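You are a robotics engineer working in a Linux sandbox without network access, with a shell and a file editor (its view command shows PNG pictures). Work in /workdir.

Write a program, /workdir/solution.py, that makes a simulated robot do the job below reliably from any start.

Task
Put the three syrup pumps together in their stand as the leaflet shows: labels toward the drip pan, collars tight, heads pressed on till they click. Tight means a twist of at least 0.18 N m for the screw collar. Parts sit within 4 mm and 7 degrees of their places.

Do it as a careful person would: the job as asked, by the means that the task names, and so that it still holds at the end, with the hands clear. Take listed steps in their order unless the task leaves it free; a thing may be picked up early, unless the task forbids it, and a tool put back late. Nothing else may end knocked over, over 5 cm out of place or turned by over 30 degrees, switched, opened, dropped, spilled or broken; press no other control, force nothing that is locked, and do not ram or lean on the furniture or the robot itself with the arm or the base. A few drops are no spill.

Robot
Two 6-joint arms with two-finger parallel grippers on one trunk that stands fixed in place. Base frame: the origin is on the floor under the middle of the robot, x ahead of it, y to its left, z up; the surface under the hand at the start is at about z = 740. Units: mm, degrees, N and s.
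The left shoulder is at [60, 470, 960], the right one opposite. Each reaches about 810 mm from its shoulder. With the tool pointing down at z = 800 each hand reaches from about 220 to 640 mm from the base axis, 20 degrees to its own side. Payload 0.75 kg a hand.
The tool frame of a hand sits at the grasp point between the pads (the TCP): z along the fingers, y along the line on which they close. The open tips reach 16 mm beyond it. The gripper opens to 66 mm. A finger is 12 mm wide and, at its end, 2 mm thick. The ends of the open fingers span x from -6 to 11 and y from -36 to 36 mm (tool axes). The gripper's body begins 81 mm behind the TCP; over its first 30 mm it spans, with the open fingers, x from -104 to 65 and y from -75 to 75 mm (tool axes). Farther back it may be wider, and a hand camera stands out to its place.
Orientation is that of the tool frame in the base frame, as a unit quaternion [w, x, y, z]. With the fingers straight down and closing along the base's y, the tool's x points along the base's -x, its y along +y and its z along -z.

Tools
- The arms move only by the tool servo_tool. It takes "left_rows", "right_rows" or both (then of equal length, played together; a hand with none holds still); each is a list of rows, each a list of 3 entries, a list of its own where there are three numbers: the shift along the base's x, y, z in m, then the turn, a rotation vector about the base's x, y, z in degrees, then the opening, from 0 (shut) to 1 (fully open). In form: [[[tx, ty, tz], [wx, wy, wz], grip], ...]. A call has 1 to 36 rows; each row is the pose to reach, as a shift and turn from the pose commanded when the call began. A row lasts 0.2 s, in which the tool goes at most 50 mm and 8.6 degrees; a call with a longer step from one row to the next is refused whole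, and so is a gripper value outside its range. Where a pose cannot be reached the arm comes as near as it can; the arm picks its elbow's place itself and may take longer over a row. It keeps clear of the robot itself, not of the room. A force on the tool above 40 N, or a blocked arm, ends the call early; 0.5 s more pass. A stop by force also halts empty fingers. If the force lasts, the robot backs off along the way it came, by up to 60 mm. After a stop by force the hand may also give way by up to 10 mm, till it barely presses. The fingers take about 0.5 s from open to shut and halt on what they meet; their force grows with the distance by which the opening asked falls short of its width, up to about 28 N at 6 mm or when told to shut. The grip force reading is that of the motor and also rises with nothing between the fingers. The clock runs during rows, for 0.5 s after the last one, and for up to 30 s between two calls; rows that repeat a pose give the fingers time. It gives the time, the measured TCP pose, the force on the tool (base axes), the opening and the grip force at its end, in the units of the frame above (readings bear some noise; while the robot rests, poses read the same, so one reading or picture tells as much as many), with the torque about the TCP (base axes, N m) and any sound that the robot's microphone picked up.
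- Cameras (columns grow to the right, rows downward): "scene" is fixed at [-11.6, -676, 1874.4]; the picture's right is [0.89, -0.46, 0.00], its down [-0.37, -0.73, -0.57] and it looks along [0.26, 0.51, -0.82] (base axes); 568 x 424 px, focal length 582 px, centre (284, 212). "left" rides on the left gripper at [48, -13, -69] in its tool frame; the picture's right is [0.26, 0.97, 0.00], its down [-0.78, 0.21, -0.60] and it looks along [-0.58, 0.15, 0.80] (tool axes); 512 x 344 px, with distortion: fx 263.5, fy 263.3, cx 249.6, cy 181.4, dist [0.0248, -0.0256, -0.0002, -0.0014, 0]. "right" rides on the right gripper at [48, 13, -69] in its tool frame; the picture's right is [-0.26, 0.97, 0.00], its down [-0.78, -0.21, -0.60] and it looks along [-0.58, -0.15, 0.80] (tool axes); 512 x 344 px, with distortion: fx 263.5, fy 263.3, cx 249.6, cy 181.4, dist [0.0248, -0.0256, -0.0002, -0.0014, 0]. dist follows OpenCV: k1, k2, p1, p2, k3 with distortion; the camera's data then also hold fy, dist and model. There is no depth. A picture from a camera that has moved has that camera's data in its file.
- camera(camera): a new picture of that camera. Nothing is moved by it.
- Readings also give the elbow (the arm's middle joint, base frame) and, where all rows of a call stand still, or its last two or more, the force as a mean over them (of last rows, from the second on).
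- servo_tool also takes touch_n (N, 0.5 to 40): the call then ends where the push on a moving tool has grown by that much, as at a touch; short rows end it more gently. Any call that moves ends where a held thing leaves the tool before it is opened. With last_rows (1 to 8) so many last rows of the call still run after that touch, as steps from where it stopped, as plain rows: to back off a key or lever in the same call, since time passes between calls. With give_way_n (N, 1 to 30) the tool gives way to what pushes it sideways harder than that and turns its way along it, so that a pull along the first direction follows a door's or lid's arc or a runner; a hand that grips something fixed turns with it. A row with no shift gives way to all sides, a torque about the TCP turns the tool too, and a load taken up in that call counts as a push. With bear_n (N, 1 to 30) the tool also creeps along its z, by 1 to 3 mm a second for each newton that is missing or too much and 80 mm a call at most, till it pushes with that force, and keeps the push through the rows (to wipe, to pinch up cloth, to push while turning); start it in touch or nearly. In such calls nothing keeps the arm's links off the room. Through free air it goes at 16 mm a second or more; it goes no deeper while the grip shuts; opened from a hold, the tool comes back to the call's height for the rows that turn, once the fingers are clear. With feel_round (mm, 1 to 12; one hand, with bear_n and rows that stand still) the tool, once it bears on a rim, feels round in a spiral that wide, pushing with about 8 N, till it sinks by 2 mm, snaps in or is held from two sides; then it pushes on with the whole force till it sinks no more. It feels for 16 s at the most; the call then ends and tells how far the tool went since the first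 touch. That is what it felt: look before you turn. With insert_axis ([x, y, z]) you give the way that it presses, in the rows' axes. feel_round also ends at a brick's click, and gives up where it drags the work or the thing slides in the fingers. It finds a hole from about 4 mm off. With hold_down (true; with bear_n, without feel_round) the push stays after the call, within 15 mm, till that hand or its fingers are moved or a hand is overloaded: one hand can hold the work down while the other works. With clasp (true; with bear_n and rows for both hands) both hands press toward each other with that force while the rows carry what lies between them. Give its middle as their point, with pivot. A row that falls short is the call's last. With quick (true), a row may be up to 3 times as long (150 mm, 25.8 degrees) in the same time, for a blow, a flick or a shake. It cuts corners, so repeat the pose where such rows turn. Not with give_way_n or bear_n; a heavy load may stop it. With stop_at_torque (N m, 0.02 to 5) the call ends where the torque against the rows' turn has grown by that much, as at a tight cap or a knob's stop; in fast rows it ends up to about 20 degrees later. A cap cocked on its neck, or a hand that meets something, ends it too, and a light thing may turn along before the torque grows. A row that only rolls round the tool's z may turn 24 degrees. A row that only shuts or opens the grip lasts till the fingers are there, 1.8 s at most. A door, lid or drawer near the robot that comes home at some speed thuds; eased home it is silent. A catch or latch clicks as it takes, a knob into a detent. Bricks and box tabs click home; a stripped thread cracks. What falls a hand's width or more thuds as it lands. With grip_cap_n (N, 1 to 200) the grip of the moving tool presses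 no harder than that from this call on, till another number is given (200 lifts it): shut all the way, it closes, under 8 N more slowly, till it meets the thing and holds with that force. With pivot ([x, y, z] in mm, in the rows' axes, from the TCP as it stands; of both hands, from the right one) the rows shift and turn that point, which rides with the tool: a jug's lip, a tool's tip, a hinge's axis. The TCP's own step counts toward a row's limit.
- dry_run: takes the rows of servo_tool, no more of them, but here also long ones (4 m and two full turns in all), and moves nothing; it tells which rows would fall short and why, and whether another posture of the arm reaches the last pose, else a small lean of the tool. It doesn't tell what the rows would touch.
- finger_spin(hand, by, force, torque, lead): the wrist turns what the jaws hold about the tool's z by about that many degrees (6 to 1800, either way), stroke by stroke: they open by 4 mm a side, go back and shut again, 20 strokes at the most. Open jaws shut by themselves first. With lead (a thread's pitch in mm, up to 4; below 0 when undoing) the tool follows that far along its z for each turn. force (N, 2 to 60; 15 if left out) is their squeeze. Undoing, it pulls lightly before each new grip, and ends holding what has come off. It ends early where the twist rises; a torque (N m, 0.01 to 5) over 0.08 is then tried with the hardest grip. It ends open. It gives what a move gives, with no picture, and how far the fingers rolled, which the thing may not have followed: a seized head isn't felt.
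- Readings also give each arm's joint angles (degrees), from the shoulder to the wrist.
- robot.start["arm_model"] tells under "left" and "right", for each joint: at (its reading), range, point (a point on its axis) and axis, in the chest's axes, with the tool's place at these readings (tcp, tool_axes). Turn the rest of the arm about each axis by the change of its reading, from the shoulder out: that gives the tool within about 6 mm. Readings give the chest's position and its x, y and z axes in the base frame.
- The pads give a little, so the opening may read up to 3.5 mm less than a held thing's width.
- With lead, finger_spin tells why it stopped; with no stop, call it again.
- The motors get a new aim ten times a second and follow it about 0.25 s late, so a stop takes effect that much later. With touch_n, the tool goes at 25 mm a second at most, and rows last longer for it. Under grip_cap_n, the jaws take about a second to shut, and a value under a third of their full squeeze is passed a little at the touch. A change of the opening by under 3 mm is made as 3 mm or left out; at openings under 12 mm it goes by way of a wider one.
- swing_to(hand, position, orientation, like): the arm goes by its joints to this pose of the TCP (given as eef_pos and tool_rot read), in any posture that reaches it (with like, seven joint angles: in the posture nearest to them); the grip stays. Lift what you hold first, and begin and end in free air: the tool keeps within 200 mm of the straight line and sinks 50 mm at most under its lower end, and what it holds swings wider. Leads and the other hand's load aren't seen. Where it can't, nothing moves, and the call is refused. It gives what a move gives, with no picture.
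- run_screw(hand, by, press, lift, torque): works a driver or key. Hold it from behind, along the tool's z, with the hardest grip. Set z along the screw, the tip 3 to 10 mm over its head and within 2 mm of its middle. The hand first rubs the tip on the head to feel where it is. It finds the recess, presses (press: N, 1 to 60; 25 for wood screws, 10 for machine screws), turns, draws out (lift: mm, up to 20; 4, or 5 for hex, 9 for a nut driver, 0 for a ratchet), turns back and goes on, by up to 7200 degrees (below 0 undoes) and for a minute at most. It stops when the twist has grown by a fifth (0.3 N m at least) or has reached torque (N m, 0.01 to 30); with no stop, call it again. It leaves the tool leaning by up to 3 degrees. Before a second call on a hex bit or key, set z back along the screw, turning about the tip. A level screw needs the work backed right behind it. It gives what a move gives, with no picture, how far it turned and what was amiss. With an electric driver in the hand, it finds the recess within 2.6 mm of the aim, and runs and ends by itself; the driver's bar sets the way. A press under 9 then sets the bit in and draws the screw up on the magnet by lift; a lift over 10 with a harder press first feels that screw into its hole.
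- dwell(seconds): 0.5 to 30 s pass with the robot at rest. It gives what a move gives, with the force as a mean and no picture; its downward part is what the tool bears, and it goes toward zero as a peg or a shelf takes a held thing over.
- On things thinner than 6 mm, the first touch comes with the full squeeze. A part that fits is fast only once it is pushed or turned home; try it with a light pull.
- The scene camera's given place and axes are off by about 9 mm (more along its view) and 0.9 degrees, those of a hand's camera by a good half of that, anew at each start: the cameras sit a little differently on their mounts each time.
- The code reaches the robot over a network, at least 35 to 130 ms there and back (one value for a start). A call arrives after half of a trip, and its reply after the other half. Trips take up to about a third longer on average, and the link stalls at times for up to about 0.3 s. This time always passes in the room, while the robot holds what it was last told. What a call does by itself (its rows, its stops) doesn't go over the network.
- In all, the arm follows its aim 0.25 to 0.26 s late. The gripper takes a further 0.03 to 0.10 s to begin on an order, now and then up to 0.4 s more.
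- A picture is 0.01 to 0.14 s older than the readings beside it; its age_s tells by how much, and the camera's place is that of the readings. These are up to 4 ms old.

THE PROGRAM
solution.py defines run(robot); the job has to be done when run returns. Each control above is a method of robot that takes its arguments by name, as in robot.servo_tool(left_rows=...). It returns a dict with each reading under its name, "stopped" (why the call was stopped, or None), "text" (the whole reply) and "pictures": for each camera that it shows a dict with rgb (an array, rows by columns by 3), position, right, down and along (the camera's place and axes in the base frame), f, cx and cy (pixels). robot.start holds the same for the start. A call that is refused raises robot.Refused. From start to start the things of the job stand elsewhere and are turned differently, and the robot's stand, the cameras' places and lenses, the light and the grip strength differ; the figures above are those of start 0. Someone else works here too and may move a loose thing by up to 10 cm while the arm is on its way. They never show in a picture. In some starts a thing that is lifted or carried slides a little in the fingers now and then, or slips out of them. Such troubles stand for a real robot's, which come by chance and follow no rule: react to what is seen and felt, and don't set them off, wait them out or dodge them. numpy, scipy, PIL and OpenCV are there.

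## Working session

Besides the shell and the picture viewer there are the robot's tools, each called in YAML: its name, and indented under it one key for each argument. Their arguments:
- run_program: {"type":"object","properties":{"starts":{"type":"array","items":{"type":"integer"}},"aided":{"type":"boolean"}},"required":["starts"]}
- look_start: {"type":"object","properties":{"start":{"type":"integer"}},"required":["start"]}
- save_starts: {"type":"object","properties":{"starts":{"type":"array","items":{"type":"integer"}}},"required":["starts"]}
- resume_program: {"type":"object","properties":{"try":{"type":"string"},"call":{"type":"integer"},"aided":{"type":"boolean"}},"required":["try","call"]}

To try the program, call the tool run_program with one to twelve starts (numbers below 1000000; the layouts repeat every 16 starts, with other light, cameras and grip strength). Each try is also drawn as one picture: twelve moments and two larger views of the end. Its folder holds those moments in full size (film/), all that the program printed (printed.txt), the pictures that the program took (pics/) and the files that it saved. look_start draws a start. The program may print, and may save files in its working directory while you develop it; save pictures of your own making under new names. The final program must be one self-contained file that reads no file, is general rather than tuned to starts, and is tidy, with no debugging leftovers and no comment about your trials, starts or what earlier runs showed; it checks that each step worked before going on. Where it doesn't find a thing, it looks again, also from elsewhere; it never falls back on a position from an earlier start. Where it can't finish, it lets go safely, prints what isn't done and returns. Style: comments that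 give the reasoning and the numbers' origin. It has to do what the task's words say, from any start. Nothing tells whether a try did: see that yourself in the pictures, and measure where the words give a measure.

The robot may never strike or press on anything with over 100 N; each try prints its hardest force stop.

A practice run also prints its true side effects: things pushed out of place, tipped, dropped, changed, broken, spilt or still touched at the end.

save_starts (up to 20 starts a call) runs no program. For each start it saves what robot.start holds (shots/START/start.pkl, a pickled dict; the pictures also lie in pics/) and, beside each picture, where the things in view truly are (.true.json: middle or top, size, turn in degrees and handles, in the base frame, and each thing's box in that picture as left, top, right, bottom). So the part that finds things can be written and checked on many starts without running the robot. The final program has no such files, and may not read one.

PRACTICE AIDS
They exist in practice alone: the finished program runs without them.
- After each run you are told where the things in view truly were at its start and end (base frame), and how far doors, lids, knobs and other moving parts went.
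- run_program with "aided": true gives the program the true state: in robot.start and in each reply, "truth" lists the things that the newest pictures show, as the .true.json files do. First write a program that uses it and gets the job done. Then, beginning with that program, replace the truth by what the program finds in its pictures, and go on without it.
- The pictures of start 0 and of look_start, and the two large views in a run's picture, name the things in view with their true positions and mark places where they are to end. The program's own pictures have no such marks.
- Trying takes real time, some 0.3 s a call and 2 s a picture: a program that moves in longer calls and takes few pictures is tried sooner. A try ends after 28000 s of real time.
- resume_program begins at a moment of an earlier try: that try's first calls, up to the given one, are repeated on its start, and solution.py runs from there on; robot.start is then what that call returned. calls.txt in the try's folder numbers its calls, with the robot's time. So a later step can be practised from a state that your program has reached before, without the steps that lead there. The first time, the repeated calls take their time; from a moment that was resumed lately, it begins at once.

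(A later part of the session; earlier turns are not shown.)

run_program:
  starts: [6,12]
  aided: true

```text
start 6: the program ran to its end; ended at 79 s after 88 calls; force stops 1, the hardest at 45 N; side effects: none; picture: runs/008_start6/film.png
truly, at the start (base frame, mm): pump stand middle [380.0, 70.0, 767.0], turned -90.0 degrees; honey bottle middle [340.0, 452.0, 795.0], turned -11.0 degrees; pump middle [520.0, -145.0, 812.0], turned -90.0 degrees; mustard bottle middle [302.0, 335.0, 795.0], turned -13.0 degrees; pump middle [520.0, -195.0, 812.0], turned -90.0 degrees; molasses bottle middle [575.0, 383.0, 795.0], turned 83.0 degrees; pump middle [520.0, -245.0, 812.0], turned -90.0 degrees; drip pan middle [423.0, 397.0, 760.0], turned 98.0 degrees; drip grate middle [515.0, 340.0, 764.0], turned -90.0 degrees; screw collar middle [436.0, -161.0, 759.0], turned -109.0 degrees; pump head middle [501.0, -47.0, 761.0], turned 144.0 degrees; screw collar middle [415.0, -241.0, 759.0], turned 93.0 degrees; pump head middle [350.0, -110.0, 761.0], turned 99.0 degrees; screw collar middle [436.0, -301.0, 759.0], turned -72.0 degrees; pump head middle [301.0, -280.0, 761.0], turned 111.0 degrees; pump drainer middle [520.0, -195.0, 792.0], turned -90.0 degrees
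truly, at the end (base frame, mm): pump stand middle [380.0, 70.0, 767.0], turned -90.0 degrees; honey bottle middle [340.0, 452.0, 795.0], turned -11.0 degrees; pump middle [520.0, -145.0, 812.0], turned -90.0 degrees; mustard bottle middle [302.0, 335.0, 795.0], turned -13.0 degrees; pump middle [520.0, -195.0, 812.0], turned -90.0 degrees; molasses bottle middle [575.0, 383.0, 795.0], turned 83.0 degrees; pump middle [520.0, -245.0, 812.0], turned -90.0 degrees; drip pan middle [423.0, 397.0, 760.0], turned 98.0 degrees; drip grate middle [515.0, 340.0, 764.0], turned -90.0 degrees; screw collar middle [436.0, -161.0, 759.0], turned -109.0 degrees; pump head middle [501.0, -47.0, 761.0], turned 144.0 degrees; screw collar middle [415.0, -241.0, 759.0], turned 93.0 degrees; pump head middle [350.0, -110.0, 761.0], turned 99.0 degrees; screw collar middle [436.0, -301.0, 759.0], turned -72.0 degrees; pump head middle [301.0, -280.0, 761.0], turned 111.0 degrees; napkin middle [636.0, -498.0, 759.0], its own corners [[619.0, -576.0, 741.0], [557.0, -478.0, 741.0], [728.0, -401.0, 741.0], [760.0, -579.0, 741.0]], 32% lying open
 -0.9 -0.6 -0.5 -0.6 -0.5 -0.6 -0.5 -0.5 -0.5 -0.6 -0.6 -0.6 -0.5]
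 [-0.3 -0.5 -0.4 -0.5 -0.8 -1.1 -1.4 -1.4 -1.6 -1.4 -1.4 -1.2 -1.4 -1.5 -1.4 -1.3 -1.4 -1.3 -0.9 -0.6 -0.5 -0.2 -0.2 -0.3 -0.3 -0.4 -0.4 -0.5 -0.6 -0.4 -0.5 -0.5]
 [-0.2  0.1  0.  -0.1 -0.3 -0.2 -0.1 -0.2 -0.1 -0.2 -0.3 -0.4 -0.5 -0.7 -0.4 -0.5 -0.8 -0.4 -0.2 -0.4 -0.6 -0.5 -0.6 -0.5 -0.6 -0.7 -0.8 -0.4 -0.6 -0.7 -0.7 -0.5]
 [ 0.2  0.4  0.4  0.7  0.2  0.5  0.5  0.3  0.4  0.3  0.3  0.4  0.4  0.4  0.4  0.4  0.6  0.7  0.8  0.6  1.   0.5  0.6  0.7  0.9  1.   1.   1.1  1.2  1.1  1.3  1.2]
 [-0.1 -0.5 -0.3 -0.  -0.5 -0.7 -1.  -0.3 -0.6 -0.9 -0.5 -0.5 -0.5 -0.1 -0.2 -0.3 -0.2 -0.4  0.1  0.2  0.4  0.4  0.7  0.4  0.5  0.6  0.4  0.1  0.2  0.3  0.2  0.3]]
0 [ 436.1 -479.   785.4] [ 0.11 -0.8   0.11] [0.0, 0.6, 1.7] [-0.03, 0.06, 0.02] [ -1.4  23.8 114.9   0.1  40.5  -1.6] None
1 [ 437.2 -478.9  778.1] [ 0.11 -1.15  0.  ] [1.5, 0.3, 2.3] [-0.01, 0.07, 0.0] [ -1.4  24.9 115.    0.1  39.1  -1.6] None
2 [ 437.2 -479.1  770.4] [ 0.11 -1.03  0.  ] [1.8, 0.0, 2.7] [-0.05, 0.08, -0.01] [ -1.4  26.  115.    0.2  38.   -1.6] None
3 [ 436.4 -479.   762.1] [ 0.11 -1.03  0.  ] [1.5, 0.4, 3.3] [-0.05, 0.11, 0.02] [ -1.4  27.2 115.2   0.2  36.6  -1.6] None
4 [ 435.8 -479.3  755.7] [ 0.11 -0.92 -0.11] [-1.9, 0.6, 10.6] [-0.02, 0.2, -0.07] [ -1.5  28.2 115.2   0.2  35.7  -1.6] None
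5 [ 436.1 -479.5  755.4] [ 0.11 -1.03 -0.11] [-8.8, -1.0, 27.9] [-0.03, 0.57, -0.06] [ -1.5  28.2 115.2   0.2  35.6  -1.6] None
6 [ 436.3 -477.5  756. ] [ 0.23 -1.15 -0.11] [-0.5, 0.7, 0.9] [0.01, 0.08, -0.04] [ -1.3  28.1 115.3   0.4  35.6  -1.6] stopped in row 2 (right hand): the force on the tool passed its limit at 45 N (the readings are from after the stop); the commanded pose is now the measured one
0 [ 434.2 -477.5  761.4] [ 0.23 -0.34 -0.11] [3.8, 0.1, -4.0] [0.04, -0.06, -0.08] [ -1.3  27.3 115.3   0.4  37.1  -1.6] None
1 [ 433.6 -477.8  773.2] [ 0.34 -0.34  0.  ] [1.9, 0.1, -4.1] [0.05, -0.09, -0.1] [ -1.3  25.5 115.3   0.4  38.9  -1.6] None
2 [ 432.6 -477.6  784.6] [ 0.34 -0.23  0.  ] [1.1, 0.4, -3.6] [0.02, -0.08, -0.09] [ -1.3  23.7 115.3   0.4  40.9  -1.7] None
3 [ 431.9 -477.8  795.7] [0.34 0.23 0.  ] [-0.9, 0.8, -3.3] [0.02, -0.04, -0.04] [ -1.3  22.2 114.9   0.4  43.1  -1.7] None
4 [ 431.8 -477.6  807.7] [0.34 0.23 0.  ] [-1.0, -0.7, -4.4] [0.02, -0.1, -0.03] [ -1.3  20.5 114.6   0.4  45.1  -1.7] None
5 [ 431.7 -477.6  819.3] [0.34 0.23 0.11] [-0.1, 1.0, -3.6] [0.04, -0.09, -0.02] [ -1.3  19.  114.2   0.4  47.1  -1.7] None

start 12: the program ran to its end; ended at 84 s after 88 calls; force stops 1, the hardest at 44 N; side effects: none; picture: runs/008_start12/film.png
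truly, at the start (base frame, mm): pump stand middle [380.0, 70.0, 767.0], turned -90.0 degrees; honey bottle middle [541.0, 244.0, 795.0], turned -164.0 degrees; pump middle [520.0, -145.0, 812.0], turned -90.0 degrees; mustard bottle middle [315.0, 294.0, 795.0], turned 91.0 degrees; pump middle [520.0, -195.0, 812.0], turned -90.0 degrees; molasses bottle middle [316.0, 441.0, 795.0], turned -30.0 degrees; pump middle [520.0, -245.0, 812.0], turned -90.0 degrees; drip pan middle [430.0, 340.0, 760.0], turned -90.0 degrees; drip grate middle [505.0, 446.0, 764.0], turned 91.0 degrees; screw collar middle [425.0, -120.0, 759.0], turned -90.0 degrees; pump head middle [526.0, -40.0, 761.0], turned -132.0 degrees; screw collar middle [558.0, -314.0, 759.0], turned -9.0 degrees; pump head middle [334.0, -104.0, 761.0], turned 139.0 degrees; screw collar middle [440.0, -289.0, 759.0], turned 162.0 degrees; pump head middle [362.0, -326.0, 761.0], turned -92.0 degrees; pump drainer middle [520.0, -195.0, 792.0], turned -90.0 degrees
truly, at the end (base frame, mm): pump stand middle [380.0, 70.0, 767.0], turned -90.0 degrees; honey bottle middle [541.0, 244.0, 795.0], turned -164.0 degrees; pump middle [520.0, -145.0, 812.0], turned -90.0 degrees; mustard bottle middle [315.0, 294.0, 795.0], turned 91.0 degrees; pump middle [520.0, -195.0, 812.0], turned -90.0 degrees; molasses bottle middle [316.0, 441.0, 795.0], turned -30.0 degrees; pump middle [520.0, -245.0, 812.0], turned -90.0 degrees; drip pan middle [430.0, 340.0, 760.0], turned -90.0 degrees; drip grate middle [505.0, 446.0, 764.0], turned 91.0 degrees; screw collar middle [425.0, -120.0, 759.0], turned -90.0 degrees; pump head middle [526.0, -40.0, 761.0], turned -132.0 degrees; screw collar middle [558.0, -314.0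, 759.0], turned -9.0 degrees; pump head middle [334.0, -104.0, 761.0], turned 139.0 degrees; screw collar middle [440.0, -289.0, 759.0], turned 162.0 degrees; pump head middle [362.0, -326.0, 761.0], turned -92.0 degrees; napkin middle [636.0, -498.0, 759.0], its own corners [[619.0, -576.0, 741.0], [557.0, -478.0, 741.0], [727.0, -401.0, 741.0], [760.0, -579.0, 741.0]], 32% lying open
 -1.  -0.7 -0.6 -0.5 -0.6 -0.5 -0.5 -0.5 -0.5 -0.3 -0.7 -0.5 -0.5]
 [ 0.  -0.1 -0.1 -0.1 -0.4 -0.7 -0.8 -0.8 -0.7 -0.8 -1.  -0.8 -0.8 -0.9 -0.9 -0.7 -0.8 -0.7 -0.4 -0.1 -0.   0.2  0.2  0.   0.3 -0.   0.2  0.  -0.1  0.2 -0.  -0. ]
 [-0.3 -0.3 -0.2 -0.4 -0.5 -0.5 -0.6 -0.6 -0.6 -0.6 -0.6 -0.7 -0.8 -0.9 -1.2 -0.7 -1.  -0.7 -0.7 -0.8 -1.  -0.6 -0.8 -0.9 -1.  -0.7 -0.9 -0.7 -0.9 -0.6 -0.8 -0.8]
 [ 0.   0.1  0.   0.2 -0.2 -0.2 -0.2 -0.2 -0.3 -0.1  0.1  0.  -0.   0.1  0.1  0.1  0.3  0.   0.5  0.4  0.4  0.2  0.4  0.5  0.3  0.4  0.3  0.5  0.6  0.4  0.6  0.7]
 [ 0.1  0.   0.1  0.  -0.3 -0.1 -0.2 -0.4  0.  -0.1 -0.2 -0.2 -0.3  0.2  0.3  0.   0.3  0.1  0.5  0.7  0.9  0.5  0.7  0.5  0.5  0.3  0.5  0.2  0.5  0.3  0.5  0.4]]
0 [ 434.4 -479.   784.7] [ 0.   -0.57  0.11] [0.1, 0.0, 1.5] [0.01, 0.03, 0.03] [ -1.3  23.7 115.1  -0.1  40.6  -1.5] None
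1 [ 435.2 -479.4  777.4] [-0.11 -0.8   0.11] [1.1, 0.1, 2.5] [0.04, 0.07, 0.05] [ -1.4  24.9 115.2  -0.1  39.2  -1.5] None
2 [ 434.8 -479.4  769.3] [-0.11 -0.8   0.11] [2.0, -1.1, 2.7] [0.01, 0.07, 0.01] [ -1.4  26.  115.3  -0.1  37.9  -1.5] None
3 [ 434.6 -479.4  761.9] [-0.11 -0.8   0.11] [1.1, -0.1, 1.8] [0.0, 0.05, 0.02] [ -1.4  27.1 115.4  -0.1  36.7  -1.5] None
4 [ 434.4 -479.4  756. ] [-0.11 -0.69  0.  ] [-2.4, -0.2, 10.1] [0.0, 0.16, 0.04] [ -1.4  28.1 115.4  -0.1  35.9  -1.5] None
5 [ 434.6 -479.6  755.5] [-0.11 -0.8   0.  ] [-8.6, 1.6, 27.3] [0.04, 0.39, 0.01] [ -1.5  28.1 115.5  -0.1  35.7  -1.5] None
6 [ 434.8 -478.3  756.2] [-0.11 -0.8   0.23] [-1.2, 0.7, 3.5] [0.05, 0.12, -0.01] [ -1.2  28.  115.5  -0.1  35.7  -1.4] stopped in row 2 (right hand): the force on the tool passed its limit at 44 N (the readings are from after the stop); the commanded pose is now the measured one
0 [ 432.3 -478.3  761.1] [-0.11 -0.11  0.23] [2.2, 0.4, -4.5] [0.01, -0.09, -0.03] [ -1.2  27.2 115.5  -0.1  37.2  -1.4] None
1 [ 431.7 -478.3  772.2] [-0.11  0.    0.23] [1.8, 0.7, -4.6] [0.02, -0.09, -0.04] [ -1.2  25.5 115.5  -0.1  39.1  -1.4] None
2 [ 430.5 -478.3  785. ] [-0.11  0.23  0.23] [0.8, 1.3, -4.0] [0.01, -0.05, 0.0] [ -1.2  23.6 115.4  -0.1  41.3  -1.4] None
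3 [ 430.3 -478.2  795.8] [-0.11  0.34  0.23] [-0.9, 0.6, -3.6] [0.04, 0.0, -0.01] [ -1.2  22.1 115.2  -0.1  43.2  -1.4] None
4 [ 429.8 -478.4  807.3] [-0.11  0.34  0.23] [-0.9, 0.2, -3.5] [-0.01, -0.07, -0.07] [ -1.3  20.4 114.9  -0.1  45.1  -1.4] None
5 [ 430.1 -478.4  819.1] [-0.11  0.34  0.23] [-1.6, 0.1, -4.1] [0.04, -0.04, -0.05] [ -1.3  18.9 114.4  -0.1  47.1  -1.4] None
```

```bash
cd /workdir; head -16 runs/008_start6/printed.txt | cut -c1-200; head -8 runs/008_start12/printed.txt | cut -c1-200
```

```text
far [45.3 39.4 60.8  1.4 78.7  4.7]
[[ 0.3  0.6  0.9  1.2  0.9  0.6  0.3 -0.  -0.3 -0.6 -0.9 -1.2 -1.5 -1.8 -2.1 -2.4 -2.7 -3.  -2.7 -2.4 -2.1 -1.8 -1.5 -1.2 -0.9 -0.6 -0.3  0.   0.3  0.6  0.9  1.2]
 [ 0.2  0.3  0.3  0.1 -0.2 -0.5 -0.4 -0.5 -0.5 -0.4 -0.3 -0.4 -0.6 -0.4 -0.4 -0.5 -0.4 -0.4 -0.1  0.2  0.3  0.3  0.3  0.3  0.2  0.2  0.4  0.2  0.4  0.4  0.1  0.3]
 [-0.2 -0.2 -0.3 -0.3 -0.7 -1.  -1.3 -1.6 -1.9 -2.2 -2.5 -2.6 -2.7 -3.  -3.  -2.9 -3.  -3.1 -2.8 -2.4 -2.1 -1.8 -1.5 -1.2 -1.1 -1.2 -1.3 -1.4 -1.2 -1.  -1.3 -1.1]
 [ 0.1 -0.   0.2  0.4  0.1 -0.2 -0.2  0.1 -0.1  0.4  0.2  0.1  0.3  0.9  0.7  0.6  0.8  0.8  1.1  1.3  1.5  1.3  1.2  1.3  1.6  1.6  1.7  1.8  1.5  1.1  1.4  1.5]
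 [ 0.1 -0.1 -0.2  0.1 -0.3 -0.1 -0.2 -0.4 -0.4 -0.5 -0.4 -0.4 -0.5 -0.6 -0.8 -0.4 -0.5 -0.7 -0.4 -0.6 -0.5 -0.4 -0.4 -0.4 -0.4 -0.5 -0.6 -0.3 -0.5 -0.6 -0.3 -0.4]
 [-0.3 -0.2 -0.3 -0.1 -0.7 -0.7 -0.6 -0.9 -0.6 -1.  -0.8 -0.9 -0.9 -1.1 -1.  -0.7 -1.  -0.9 -0.8 -0.6 -0.6 -0.5 -0.4 -0.7 -0.6 -0.6 -0.6 -0.7 -0.6 -0.2 -0.7 -0.4]
 [ 0.1 -0.1  0.  -0.2 -0.5 -0.8 -0.8 -0.9 -0.4 -0.4 -0.5 -0.7 -0.8 -0.7 -0.2 -0.4 -0.4 -0.4 -0.1  0.2  0.3  0.3  0.4  0.5 -0.1 -0.1  0.2  0.   0.3  0.5  0.2 -0.1]]
near [ 27.3   1.3 125.2   1.6  52.9 -13.8]
[[ 0.3  0.6  0.9  1.2  0.9  0.6  0.3 -0.  -0.3 -0.6 -0.9 -1.2 -1.5 -1.8 -2.1 -2.4 -2.7 -3.  -2.7 -2.4 -2.1 -1.8 -1.5 -1.2 -0.9 -0.6 -0.3  0.   0.3  0.6  0.9  1.2]
 [-0.1 -0.4 -0.2 -0.1 -0.6 -0.9 -1.1 -0.9 -1.  -1.  -1.  -0.9 -0.8 -0.8 -0.9 -0.9 -0.8 -0.9 -0.5 -0.2 -0.1 -0.1  0.  -0.1 -0.2 -0.2 -0.3 -0.4 -0.3 -0.1 -0.3 -0.2]
 [-0.   0.1 -0.   0.  -0.6 -0.9 -0.9 -1.1 -1.2 -1.2 -1.3 -1.3 -1.3 -1.3 -1.5 -1.6 -1.7 -1.7 -1.2 -0.9 -0.6 -0.5 -0.6 -0.5 -0.6 -0.5 -0.5 -0.5 -0.6 -0.6 -0.6 -0.5]
 [-0.3 -0.5 -0.4 -0.5 -0.8 -1.1 -1.4 -1.4 -1.6 -1.4 -1.4 -1.2 -1.4 -1.5 -1.4 -1.3 -1.4 -1.3 -0.9 -0.6 -0.5 -0.2 -0.2 -0.3 -0.3 -0.4 -0.4 -0.5 -0.6 -0.4 -0.5 -0.5]
 [-0.2  0.1  0.  -0.1 -0.3 -0.2 -0.1 -0.2 -0.1 -0.2 -0.3 -0.4 -0.5 -0.7 -0.4 -0.5 -0.8 -0.4 -0.2 -0.4 -0.6 -0.5 -0.6 -0.5 -0.6 -0.7 -0.8 -0.4 -0.6 -0.7 -0.7 -0.5]
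 [ 0.2  0.4  0.4  0.7  0.2  0.5  0.5  0.3  0.4  0.3  0.3  0.4  0.4  0.4  0.4  0.4  0.6  0.7  0.8  0.6  1.   0.5  0.6  0.7  0.9  1.   1.   1.1  1.2  1.1  1.3  1.2]
 [-0.1 -0.5 -0.3 -0.  -0.5 -0.7 -1.  -0.3 -0.6 -0.9 -0.5 -0.5 -0.5 -0.1 -0.2 -0.3 -0.2 -0.4  0.1  0.2  0.4  0.4  0.7  0.4  0.5  0.6  0.4  0.1  0.2  0.3  0.2  0.3]]
far [45.2 39.7 60.7  2.  78.7  4.7]
[[ 0.3  0.6  0.9  1.2  0.9  0.6  0.3 -0.  -0.3 -0.6 -0.9 -1.2 -1.5 -1.8 -2.1 -2.4 -2.7 -3.  -2.7 -2.4 -2.1 -1.8 -1.5 -1.2 -0.9 -0.6 -0.3  0.   0.3  0.6  0.9  1.2]
 [ 0.1  0.1  0.2  0.2 -0.1 -0.4 -0.3 -0.4 -0.4 -0.4 -0.2 -0.4 -0.4 -0.4 -0.4 -0.5 -0.4 -0.5 -0.2  0.1  0.3  0.1  0.3  0.3  0.2  0.1  0.2  0.2  0.3  0.2  0.3  0.1]
 [-0.3 -0.1 -0.2 -0.3 -0.6 -0.9 -1.2 -1.4 -1.7 -2.  -2.2 -2.4 -2.3 -2.5 -2.7 -2.6 -2.8 -3.  -2.4 -2.1 -1.8 -1.5 -1.3 -1.  -0.8 -1.1 -1.  -1.  -0.8 -0.7 -0.9 -1.1]
 [ 0.1 -0.1  0.2  0.2 -0.2 -0.1 -0.3 -0.3 -0.5 -0.5  0.   0.5  0.2  0.   0.6  0.4  0.4  0.7  1.   1.2  0.8  1.1  1.   0.9  0.6  0.9  1.1  1.   0.9  1.   0.9  0.9]
 [ 0.2 -0.   0.2 -0.  -0.2 -0.  -0.2 -0.3 -0.3 -0.2 -0.4 -0.3 -0.3 -0.3 -0.4 -0.3 -0.4 -0.3 -0.4 -0.2 -0.3 -0.1 -0.5 -0.4 -0.4 -0.1 -0.1 -0.4 -0.4 -0.1 -0.3 -0.2]
 [-0.2  0.1 -0.3 -0.4 -0.7 -0.7 -0.6 -0.5 -0.2 -0.4 -0.6 -0.7 -0.2 -0.2 -0.8 -0.4 -0.7 -0.9 -0.3 -0.6 -0.1 -0.4 -0.5 -0.3  0.  -0.6 -0.5 -0.4  0.  -0.2 -0.2 -0.5]
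 [ 0.1  0.2  0.2  0.3  0.  -0.3 -0.3 -0.3 -0.4 -0.4 -0.2 -0.3 -0.4 -0.3 -0.3 -0.4 -0.3 -0.4 -0.1  0.2  0.3  0.2  0.4  0.4  0.3  0.2  0.2  0.2  0.5  0.2  0.4  0.3]]
```

```bash
cd /workdir; ls; ls dev runs; wc -l dev/*.py; cat dev/base.py
```

```text
dev
pics
runs
shots
solution.py
start0
dev:
base.py
cal1.pkl
cal6.pkl
cal8.pkl
camT.pkl
camT2.pkl
eng.py
m_left0.png
m_left1.png
m_right0.png
m_right1.png
m_scene0.png
m_scene1.png
mont.py
show.py
t1.py
t10.py
t2.py
t3.py
t4.py
t5.py
t6.py
t7.py
t8.py
t9.py
v.png
v1.png
v2.png
zoom.py

runs:
002_start1
003_start0
004_start0
005_start0
006_start1
006_start6
006_start8
007_start6
008_start12
008_start6
   80 dev/base.py
   95 dev/eng.py
   20 dev/mont.py
   20 dev/show.py
   17 dev/t1.py
   11 dev/t10.py
   83 dev/t2.py
   52 dev/t3.py
   26 dev/t4.py
   25 dev/t5.py
   43 dev/t6.py
   28 dev/t7.py
    9 dev/t8.py
   57 dev/t9.py
   13 dev/zoom.py
  579 total
import numpy as np, pickle, time
from scipy.spatial.transform import Rotation as Rot
np.set_printoptions(precision=2, suppress=True, linewidth=160)
def rv(v): return Rot.from_rotvec(np.radians(v)).as_matrix()
def vr(R): return np.degrees(Rot.from_matrix(R).as_rotvec())
DOWN=np.diag([-1.,1,-1])
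def ori(yaw=0,pitch=0,roll=0): return rv([0,0,yaw])@rv([0,pitch,0])@rv([roll,0,0])@DOWN
class B:
    def __init__(s,robot):
        s.r=robot; s.last=dict(robot.start); s.grip={'left':1.,'right':1.}; s.log=[]
    def pose(s,h):
        q=s.last[h+'_tool_rot']; return np.array(s.last[h+'_eef_pos'],float), Rot.from_quat([*q[1:],q[0]]).as_matrix()
    def upd(s,r):
        s.last.update(r); return r
    def rel(s,h,d,w=(0,0,0),g=None,v=35,hold=0,**k):
        d=np.array(d,float); w=np.array(w,float)
        if g is not None: s.grip[h]=g
        n=int(max(1,np.ceil(np.linalg.norm(d)/v),np.ceil(np.linalg.norm(w)/7.5)))
        while n>34:
            s.rel(h,d/2,w/2,v=v,**k); d=d/2; w=w/2; n=int(np.ceil(n/2))
        rows=[[list(map(float,d*min(i,n)/n/1000)),list(map(float,w*min(i,n)/n)),s.grip[h]] for i in range(1,n+1+hold)]
        return s.upd(s.r.servo_tool(**{h+'_rows':rows},**k))
    def go(s,h,p,R,n=1,**k):
        for i in range(n):
            p0,R0=s.pose(h)
            r=s.rel(h,np.array(p)-p0,vr(R@R0.T),**k)
            p1,R1=s.pose(h)
            if r['stopped'] or np.linalg.norm(p1-p)>15: print(h,'go err',p1-p,vr(R1@R.T),r['stopped'],r[h+'_force'],list(r.get('pictures',{})))
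        return r
    def snap(s,h,tag=''):
        r=s.r.camera(camera=h)
        d={k:v for k,v in s.last.items() if k not in('pictures','arm_model')}
        d.update(r); d['tag']=tag; d['cam']=h
        s.log.append(d); return r
    def save(s):
        pickle.dump(dict(log=s.log,start=s.r.start),open('log.pkl','wb'))

class Kin:
    def __init__(s,m,chest):
        k=[0,1,3,4,5,6]
        s.q0=np.array(m['at'])[k]; s.rng=np.array(m['range'])[k]
        s.P=np.array(m['point'])[k]+chest; s.A=np.array(m['axis'])[k]; s.A/=np.linalg.norm(s.A,axis=1)[:,None]
        s.t=np.array(m['tcp'])+chest; s.R=Rot.from_matrix(np.array(m['tool_axes']).T).as_matrix()
    def fk(s,q):
        R=np.eye(3); t=np.zeros(3); P=[];A=[]
        for i in range(6):
            P.append(R@s.P[i]+t); A.append(R@s.A[i])
            Ri=rv(s.A[i]*(q[i]-s.q0[i])); t=t+R@(s.P[i]-Ri@s.P[i]); R=R@Ri
        return R@s.t+t,R@s.R,np.array(P),np.array(A)
    def ik(s,p,R,q):
        q=np.array(q,float)
        for it in range(60):
            t,Rc,P,A=s.fk(q)
            e=np.r_[p-t,np.radians(vr(R@Rc.T))*200]
            if np.linalg.norm(e)<.2: return q
            J=np.vstack([np.cross(A,t-P).T,A.T*200])
            d=np.degrees(np.linalg.solve(J.T@J+100*np.eye(6),J.T@e))
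            q=np.clip(q+d*min(1,20/np.abs(d).max()),s.rng[:,0]+3,s.rng[:,1]-3)
        return None
CAMP={'left':np.array([48,-13,-69.]),'right':np.array([48,13,-69.])}
def camR(h):
    sg=1 if h=='left' else -1
    return Rot.from_matrix(np.array([[.26*sg,.97,0],[-.78,.21*sg,-.6],[-.58,.15*sg,.8]]).T).as_matrix()
def aim(h,T,dist,yaw,pitch,px=(0,-0.3)):
    R=ori(yaw,pitch); d=R@camR(h)@np.array([px[0],px[1],1]); d/=np.linalg.norm(d)
    return np.array(T)-d*dist-R@CAMP[h],R
def joints(b,h): return np.array(b.last[h+'_joint angles'])[[0,1,3,4,5,6]]
def goq(b,h,p,R,n=1):
    k=Kin(b.r.start['arm_model'][h],np.array(b.r.start['chest position']))
    q=joints(b,h); p0,R0=b.pose(h)
    y0=np.degrees(np.arctan2(-R0[0,1],R0[1,1]))
    sh=k.P[0]; az=np.degrees(np.arctan2(p[1]-sh[1],p[0]-sh[0])); y1=np.degrees(np.arctan2(-R[0,1],R[1,1]))
    sg=1 if h=='left' else -1
    seed=[-az*sg,10,80,0,90,((y1-az+180)%360-180)*sg]
    q1=k.ik(p,R,seed)
    if q1 is None: print('unreachable',p); return False
    m=int(np.ceil(max(np.abs(q1-q).max()/70,1)))
    for i in range(1,m):
        t,Rt,_,_=k.fk(q+(q1-q)*i/m); t[2]=max(t[2],min(p[2],p0[2])); b.go(h,t,Rt)
    b.go(h,p,R,n); return True
```

```bash
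cd /workdir; cat dev/eng.py; cat dev/t2.py
```

```text
import numpy as np, cv2, pickle
from scipy.spatial.transform import Rotation as Rot
np.set_printoptions(precision=2, suppress=True, linewidth=170)
def rot(v): return cv2.Rodrigues(np.radians(np.asarray(v,float)))[0]
def rvec(R): return np.degrees(Rot.from_matrix(R[:3,:3]).as_rotvec())
def frame(p=(0,0,0),R=np.eye(3)):
    T=np.eye(4); T[:3,:3]=R; T[:3,3]=p; return T
def inv(T): return frame(-T[:3,:3].T@T[:3,3],T[:3,:3].T)
def app(T,P): return P@T[:3,:3].T+T[:3,3]
def nudge(T,d): return frame(T[:3,3]+d[:3],rot(d[3:])@T[:3,:3])
def gap(A,B): return np.r_[A[:3,3]-B[:3,3],rvec(A[:3,:3]@B[:3,:3].T)]
def unit(v): return v/np.maximum(np.linalg.norm(v,axis=-1,keepdims=True),1e-9)
class Shape:
    def __init__(s): s.segs=[]; s.rings=[]; s.rods=[]; s.boxes=[]; s.cyls=[]
    def rect(s,x0,x1,y0,y1,z,cut=0):
        s.segs+=[((x0+cut,y,z),(x1-cut,y,z)) for y in(y0,y1)]+[((x,y0+cut,z),(x,y1-cut,z)) for x in(x0,x1)]
    def posts(s,x0,x1,y0,y1,z0,z1):
        s.segs+=[((x,y,z0),(x,y,z1)) for x in(x0,x1) for y in(y0,y1)]
    def box(s,x0,x1,y0,y1,z0,z1,edges=True):
        s.boxes.append(((x0,y0,z0),(x1,y1,z1)))
        if edges: s.rect(x0,x1,y0,y1,z0); s.rect(x0,x1,y0,y1,z1); s.posts(x0,x1,y0,y1,z0,z1)
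    def walls(s,cx,cy,a,b,w,z0,z1):
        for g in (-1,1):
            s.box(*sorted((cx+g*a,cx+g*(a+w))),cy-b-w,cy+b+w,z0,z1,False)
            s.box(cx-a-w,cx+a+w,*sorted((cy+g*b,cy+g*(b+w))),z0,z1,False)
    def cyl(s,r,z0,z1,rings=(0,1)):
        s.cyls.append((r,z0,z1)); s.rods.append(((0,0,z0),(0,0,z1),r))
        s.rings+=[(r,(z0,z1)[i]) for i in rings]
    def hides(s,eye,P,slack=0.8):
        D=P-eye; L=np.linalg.norm(D,axis=1); D=D/L[:,None]; D[np.abs(D)<1e-9]=1e-9
        hid=np.zeros(len(P),bool)
        if s.boxes:
            B=np.array(s.boxes,float); a=(B[:,0,None]+.15-eye)/D; b=(B[:,1,None]-.15-eye)/D
            t0=np.minimum(a,b).max(2); t1=np.maximum(a,b).min(2)
            hid|=((t0<t1)&(t0<L-slack)&(t1>0)).any(0)
        for r,z0,z1 in s.cyls:
            A=(D[:,:2]**2).sum(1); B=D[:,:2]@eye[:2]; C=eye[:2]@eye[:2]-(r-.25)**2
            q=B*B-A*C; w=np.sqrt(np.maximum(q,0)); a=(z0+.15-eye[2])/D[:,2]; b=(z1-.15-eye[2])/D[:,2]
            t0=np.maximum((-B-w)/A,np.minimum(a,b)); t1=np.minimum((-B+w)/A,np.maximum(a,b))
            hid|=(q>0)&(t0<t1)&(t0<L-slack)&(t1>0)
        return hid
    def points(s,eye,counts=None,step=3.):
        P=[];T=[];N=[]
        segs=[np.array(g,float) for g in s.segs]
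        for a,b,r in s.rods:
            a=np.array(a,float); b=np.array(b,float); u=unit(b-a); e=eye-a; e=e-u*(e@u); d=np.linalg.norm(e); e/=d
            c=min(r/d,1); side=np.cross(u,e)*np.sqrt(1-c*c)
            segs+=[np.array([a,b])+r*(c*e+g*side) for g in(-1,1)]
        for i,(a,b) in enumerate(segs):
            n=counts[i] if counts else max(2,int(np.linalg.norm(b-a)/step)); N.append(n)
            P.append(a+(b-a)*((np.arange(n)+.5)/n)[:,None]); T.append(np.tile(unit(b-a),(n,1)))
        for i,(r,z) in enumerate(s.rings):
            n=counts[len(segs)+i] if counts else max(16,int(2*np.pi*r/step)); N.append(n)
            a=np.arange(n)*2*np.pi/n
            P.append(np.c_[r*np.cos(a),r*np.sin(a),np.full(n,z)]); T.append(np.c_[-np.sin(a),np.cos(a),np.zeros(n)])
        return np.vstack(P),np.vstack(T),N
class View:
    def __init__(s,pic):
        s.K=np.array([[pic['f'],0,pic['cx']],[0,pic.get('fy',pic['f']),pic['cy']],[0,0,1]])
        im=pic['rgb']
        if 'dist' in pic: im=cv2.undistort(im,s.K,np.array(pic['dist']))
        s.rgb=im; s.f=cv2.GaussianBlur(im.astype(np.float32),(0,0),.6)
        s.T=frame(pic['position'],Rot.from_matrix(np.array([pic['right'],pic['down'],pic['along']]).T).as_matrix())
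        s.T0=s.T.copy()
        s.free=np.zeros(im.shape[:2],np.uint8); s.free[5:-5,5:-5]=1
    def px(s,P,T=None):
        C=app(inv(s.T if T is None else T),P); z=np.maximum(C[:,2:],5)
        return C[:,:2]/z*np.diag(s.K)[:2]+s.K[:2,2]
    def ok(s,U):
        h,w=s.free.shape; I=np.clip(np.round(U),0,[w-1,h-1]).astype(int)
        return s.free[I[:,1],I[:,0]]>0
    def profile(s,U,n,L):
        k=np.arange(-L-1,L+1.1,.5); t=n[:,::-1]*[1,-1]; acc=0
        for o in(-1.5,0,1.5):
            X=(U[:,None]+n[:,None]*k[None,:,None]+o*t[:,None]).astype(np.float32)
            acc=acc+cv2.remap(s.f,X[...,0],X[...,1],cv2.INTER_LINEAR,borderMode=cv2.BORDER_REPLICATE)/3
        return k,acc
    def edges(s,U,n,L,sig):
        k,a=s.profile(U,n,L); g=np.linalg.norm(a[:,3:]-a[:,:-3],axis=2)/1.5; lum=(a[:,3:]+a[:,:-3]).mean(2)/2; k=(k[3:]+k[:-3])/2
        c=g[:,1:-1]; pk=(c>=g[:,:-2])&(c>g[:,2:]); off=k[1:-1]+.25*(g[:,2:]-g[:,:-2])/np.maximum(2*c-g[:,2:]-g[:,:-2],1e-6)
        st=c/(lum[:,1:-1]+40); st=st**2/(st**2+.04**2)
        sc=pk*st/(1+(off/sig)**2); j=sc.argmax(1); i=np.arange(len(U))
        return np.clip(off[i,j],-L,L),st[i,j]*pk[i,j]
def sample(v,shape,T,others=(),step=3.):
    eye=app(inv(T),v.T[:3,3]); P,D,N=shape.points(eye,step=step)
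    W=app(T,P); U=v.px(W); m=v.ok(U)&(app(inv(v.T),W)[:,2]>20)&~shape.hides(eye,P)
    for sh,To in others: m&=~sh.hides(app(inv(To),v.T[:3,3]),app(inv(To),W))
    t=unit(v.px(app(T,P+D*.5))-U); n=t[:,::-1]*[1,-1]
    return P,U,n,m,N
def draw(v,items,sc=3,crop=None):
    im=cv2.resize(v.rgb[:,:,::-1],None,fx=sc,fy=sc,interpolation=cv2.INTER_CUBIC)
    for k,(sh,T) in enumerate(items):
        P,U,n,m,N=sample(v,sh,T,items[:k]+items[k+1:],step=2.)
        for u in U[m]: cv2.circle(im,tuple(int(x) for x in (u+.5)*sc),1,(0,0,255),-1)
    return im
import sys; sys.path.insert(0,'dev')
from eng import *
L=pickle.load(open('runs/004_start0/log.pkl','rb'))['log']
Q=dict(stand=dict(t=6,pitch=76,a=26.5,w=6,cy=31,fa=97,fb=26,fw=5,fy=-33,fz=12),
 bottle=dict(a=24.5,h=70,r=14,ri=8.5,rn=13,l0=36,l1=58,lw=21),
 pan=dict(a=95,b=24,h=20),grate=dict(h=14,ha=15,hb=5,z0=3),collar=dict(r=18,ri=7.5,h=18),head=dict(r=12.5,h=22,sz=17,sr=3,sl=46),
 pump=dict(rs=3.5,zb=94,rb=6.5,zf=78,rf=13,rl=6,zl=60,rt=2.5),rack=dict(a=80,b=20,t=6,w=6,ba=82,bb=26,bt=4),board=dict())
def make(kind,q):
    s=Shape()
    if kind=='stand':
        s.box(-120,120,-70,70,0,q['t'])
        for x in(-q['pitch'],0,q['pitch']):
            a,w,cy=q['a'],q['w'],q['cy']
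            s.walls(x,cy,a,a,w,q['t'],34); s.rect(x-a,x+a,cy-a,cy+a,34); s.rect(x-a-w,x+a+w,cy-a-w,cy+a+w,34)
            s.posts(x-a-w,x+a+w,cy-a-w,cy+a+w,q['t'],34)
        a,b,w,cy=q['fa'],q['fb'],q['fw'],q['fy']
        s.walls(0,cy,a,b,w,q['t'],q['fz']); s.rect(-a,a,cy-b,cy+b,q['fz']); s.rect(-a-w,a+w,cy-b-w,cy+b+w,q['fz'])
    if kind=='bottle':
        a=q['a']; s.box(-a,a,-a,a,0,q['h']); s.cyl(q['r'],q['h']+6,90,(1,)); s.rings.append((q['ri'],90)); s.cyl(q['rn'],q['h'],q['h']+6,())
        w=q['lw']; s.segs+=[((-w,-25,z),(w,-25,z)) for z in(q['l0'],q['l1'])]+[((x,-25,q['l0']),(x,-25,q['l1'])) for x in(-w,w)]
    if kind=='pan':
        a,b,h=q['a'],q['b'],q['h']; s.walls(0,0,a-1,b-1,1,0,h); s.box(-a,a,-b,b,0,1,False); s.rect(-a,a,-b,b,h,4); s.rect(-a,a,-b,b,0,4)
    if kind=='grate':
        s.box(-90,90,-20,20,0,q['h'],False); s.rect(-90,90,-20,20,q['h']); s.posts(-90,90,-20,20,0,q['h']); s.segs+=[((-90,y,0),(90,y,0)) for y in(-20,20)]
        s.box(-q['ha'],q['ha'],-q['hb'],q['hb'],q['h'],28)
    if kind=='collar':
        s.cyl(q['r'],0,q['h']); s.rings.append((q['ri'],q['h']))
    if kind=='head':
        s.cyl(q['r'],0,q['h']); s.rods.append(((0,-14,q['sz']),(0,-q['sl'],q['sz']),q['sr']))
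    if kind=='pump':
        s.cyl(q['rs'],q['zb'],108,(1,)); s.cyl(q['rb'],q['zf'],q['zb']-1,(0,)); s.cyl(q['rf'],76,q['zf']); s.cyl(q['rl'],q['zl'],76,()); s.cyl(q['rt'],0,q['zl']-8,())
    if kind=='rack':
        a,b=q['a'],q['b']; s.box(-a,a,-b,b,84-q['t'],84); s.box(-q['ba'],q['ba'],-q['bb'],q['bb'],0,q['bt'])
        s.box(-a,-a+q['w'],-b,b,q['bt'],84-q['t']); s.box(a-q['w'],a,-b,b,q['bt'],84-q['t'])
    if kind=='board': s.box(-400,400,-150,150,0,10)
    return s
def P(x,y,z,a): return frame([x,y,z],rot([0,0,a]))
O=[['stand',P(418,73,750,177)],['bottle',P(303,328,750,117)],['bottle',P(324,237,750,-4)],['bottle',P(347,461,750,-112)],['pan',P(427,339,750,-90)],['grate',P(561,383,750,-132)],
 ['collar',P(449,-142,750,0)],['collar',P(509,-312,750,0)],['collar',P(393,-231,750,0)],['head',P(361,-35,750,-84)],['head',P(524,-58,750,49)],
 ['pump',P(520,-146,758,0)],['pump',P(520,-196,758,0)],['pump',P(520,-246,758,0)],['rack',P(520,-196,750,-90)],['board',P(429,69,740,-90)]]
for o in O:
    if o[0]=='head': o[1][:3,3]+=o[1][:3,:3]@[0,0,0]
V=[View(l['pictures'][l['cam']]) for l in L]
for c in('left','right'):
    g=np.percentile([v.rgb.max(2) for v,l in zip(V,L) if l['cam']==c],80,axis=0)
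    m=cv2.dilate((g<85).astype(np.uint8),np.ones((9,9)))
    for v,l in zip(V,L):
        if l['cam']==c: v.free[m>0]=0
def coarse(v,items):
    S=[sample(v,sh,T,items[:k]+items[k+1:],step=5.) for k,(sh,T) in enumerate(items)]
    W=np.vstack([app(T,s[0][s[3]]) for s,(sh,T) in zip(S,items)]); n=np.vstack([s[2][s[3]] for s in S])
    gx=cv2.Sobel(v.f,cv2.CV_32F,1,0)/8; gy=cv2.Sobel(v.f,cv2.CV_32F,0,1)/8; lum=v.f.mean(2)+40; M=[]
    for a in np.arange(12)*np.pi/12:
        al=np.linalg.norm(gx*np.cos(a)+gy*np.sin(a),axis=2)/lum; ac=np.linalg.norm(-gx*np.sin(a)+gy*np.cos(a),axis=2)/lum
        r=np.maximum(al-1.5*ac,0); r=r*r/(r*r+.04**2)*v.free; M.append(cv2.GaussianBlur(r.astype(np.float32),(0,0),1.5))
    M=np.array(M); b=np.round(np.arctan2(n[:,1],n[:,0])/np.pi*12).astype(int)%12; res=[]
    g=np.arange(-44,45,2); dx,dy=np.meshgrid(g,g)
    for roll in np.arange(-6,6.1,1.5):
      for dz in(-10,0,10):
        T=nudge(v.T0,np.r_[v.T0[:3,2]*dz,v.T0[:3,2]*roll]); U=np.round(v.px(W,T)).astype(int)
        sc=M[b[:,None],np.clip(U[:,1,None]+dy.ravel(),0,343),np.clip(U[:,0,None]+dx.ravel(),0,511)].mean(0)
        j=sc.argmax(); res.append((sc[j],roll,dz,dx.ravel()[j],dy.ravel()[j],T))
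    s,roll,dz,x,y,T=max(res,key=lambda r:r[0])
    return nudge(T,np.r_[0,0,0,T[:3,:3]@np.degrees([y/290,-x/290,0])])
def refine(v,items,sched=(8,5,4,3,2,1.5,1,1)):
    for sig in sched:
        S=[sample(v,sh,T,items[:k]+items[k+1:]) for k,(sh,T) in enumerate(items)]
        W=np.vstack([app(T,s[0][s[3]]) for s,(sh,T) in zip(S,items)]); n=np.vstack([s[2][s[3]] for s in S]); U=v.px(W)
        r,w=v.edges(U,n,int(2*sig+2),sig)
        J=np.array([((v.px(W,nudge(v.T,e*.01))-U)*n).sum(1)/.01 for e in np.eye(6)]).T
        d=np.zeros(6)
        for it in range(4):
            ww=w/(1+((r-J@d)/(sig*.6))**2); pr=np.diag(1/np.array([10,10,10,4,4,4.])**2)*sig**2*5
            d=np.linalg.solve(J.T@(J*ww[:,None])+pr,J.T@(ww*r)-pr@gap(v.T,v.T0))
        v.T=nudge(v.T,d)
    return (w*(np.abs(r)<1)).mean()
if __name__=='__main__':
    items=[(make(k,Q[k]),T) for k,T in O]
    for i,v in enumerate(V):
        v.T=coarse(v,items); s=refine(v,items); print(i,round(s,2),gap(v.T,v.T0))
    pickle.dump([v.T for v in V],open('dev/camT.pkl','wb'))
    ims=[draw(V[i],items,2)[::-1,::-1] for i in (3,9,20,26)]
    cv2.imwrite('dev/v.png',np.vstack([np.hstack(ims[:2]),np.hstack(ims[2:])]))
```

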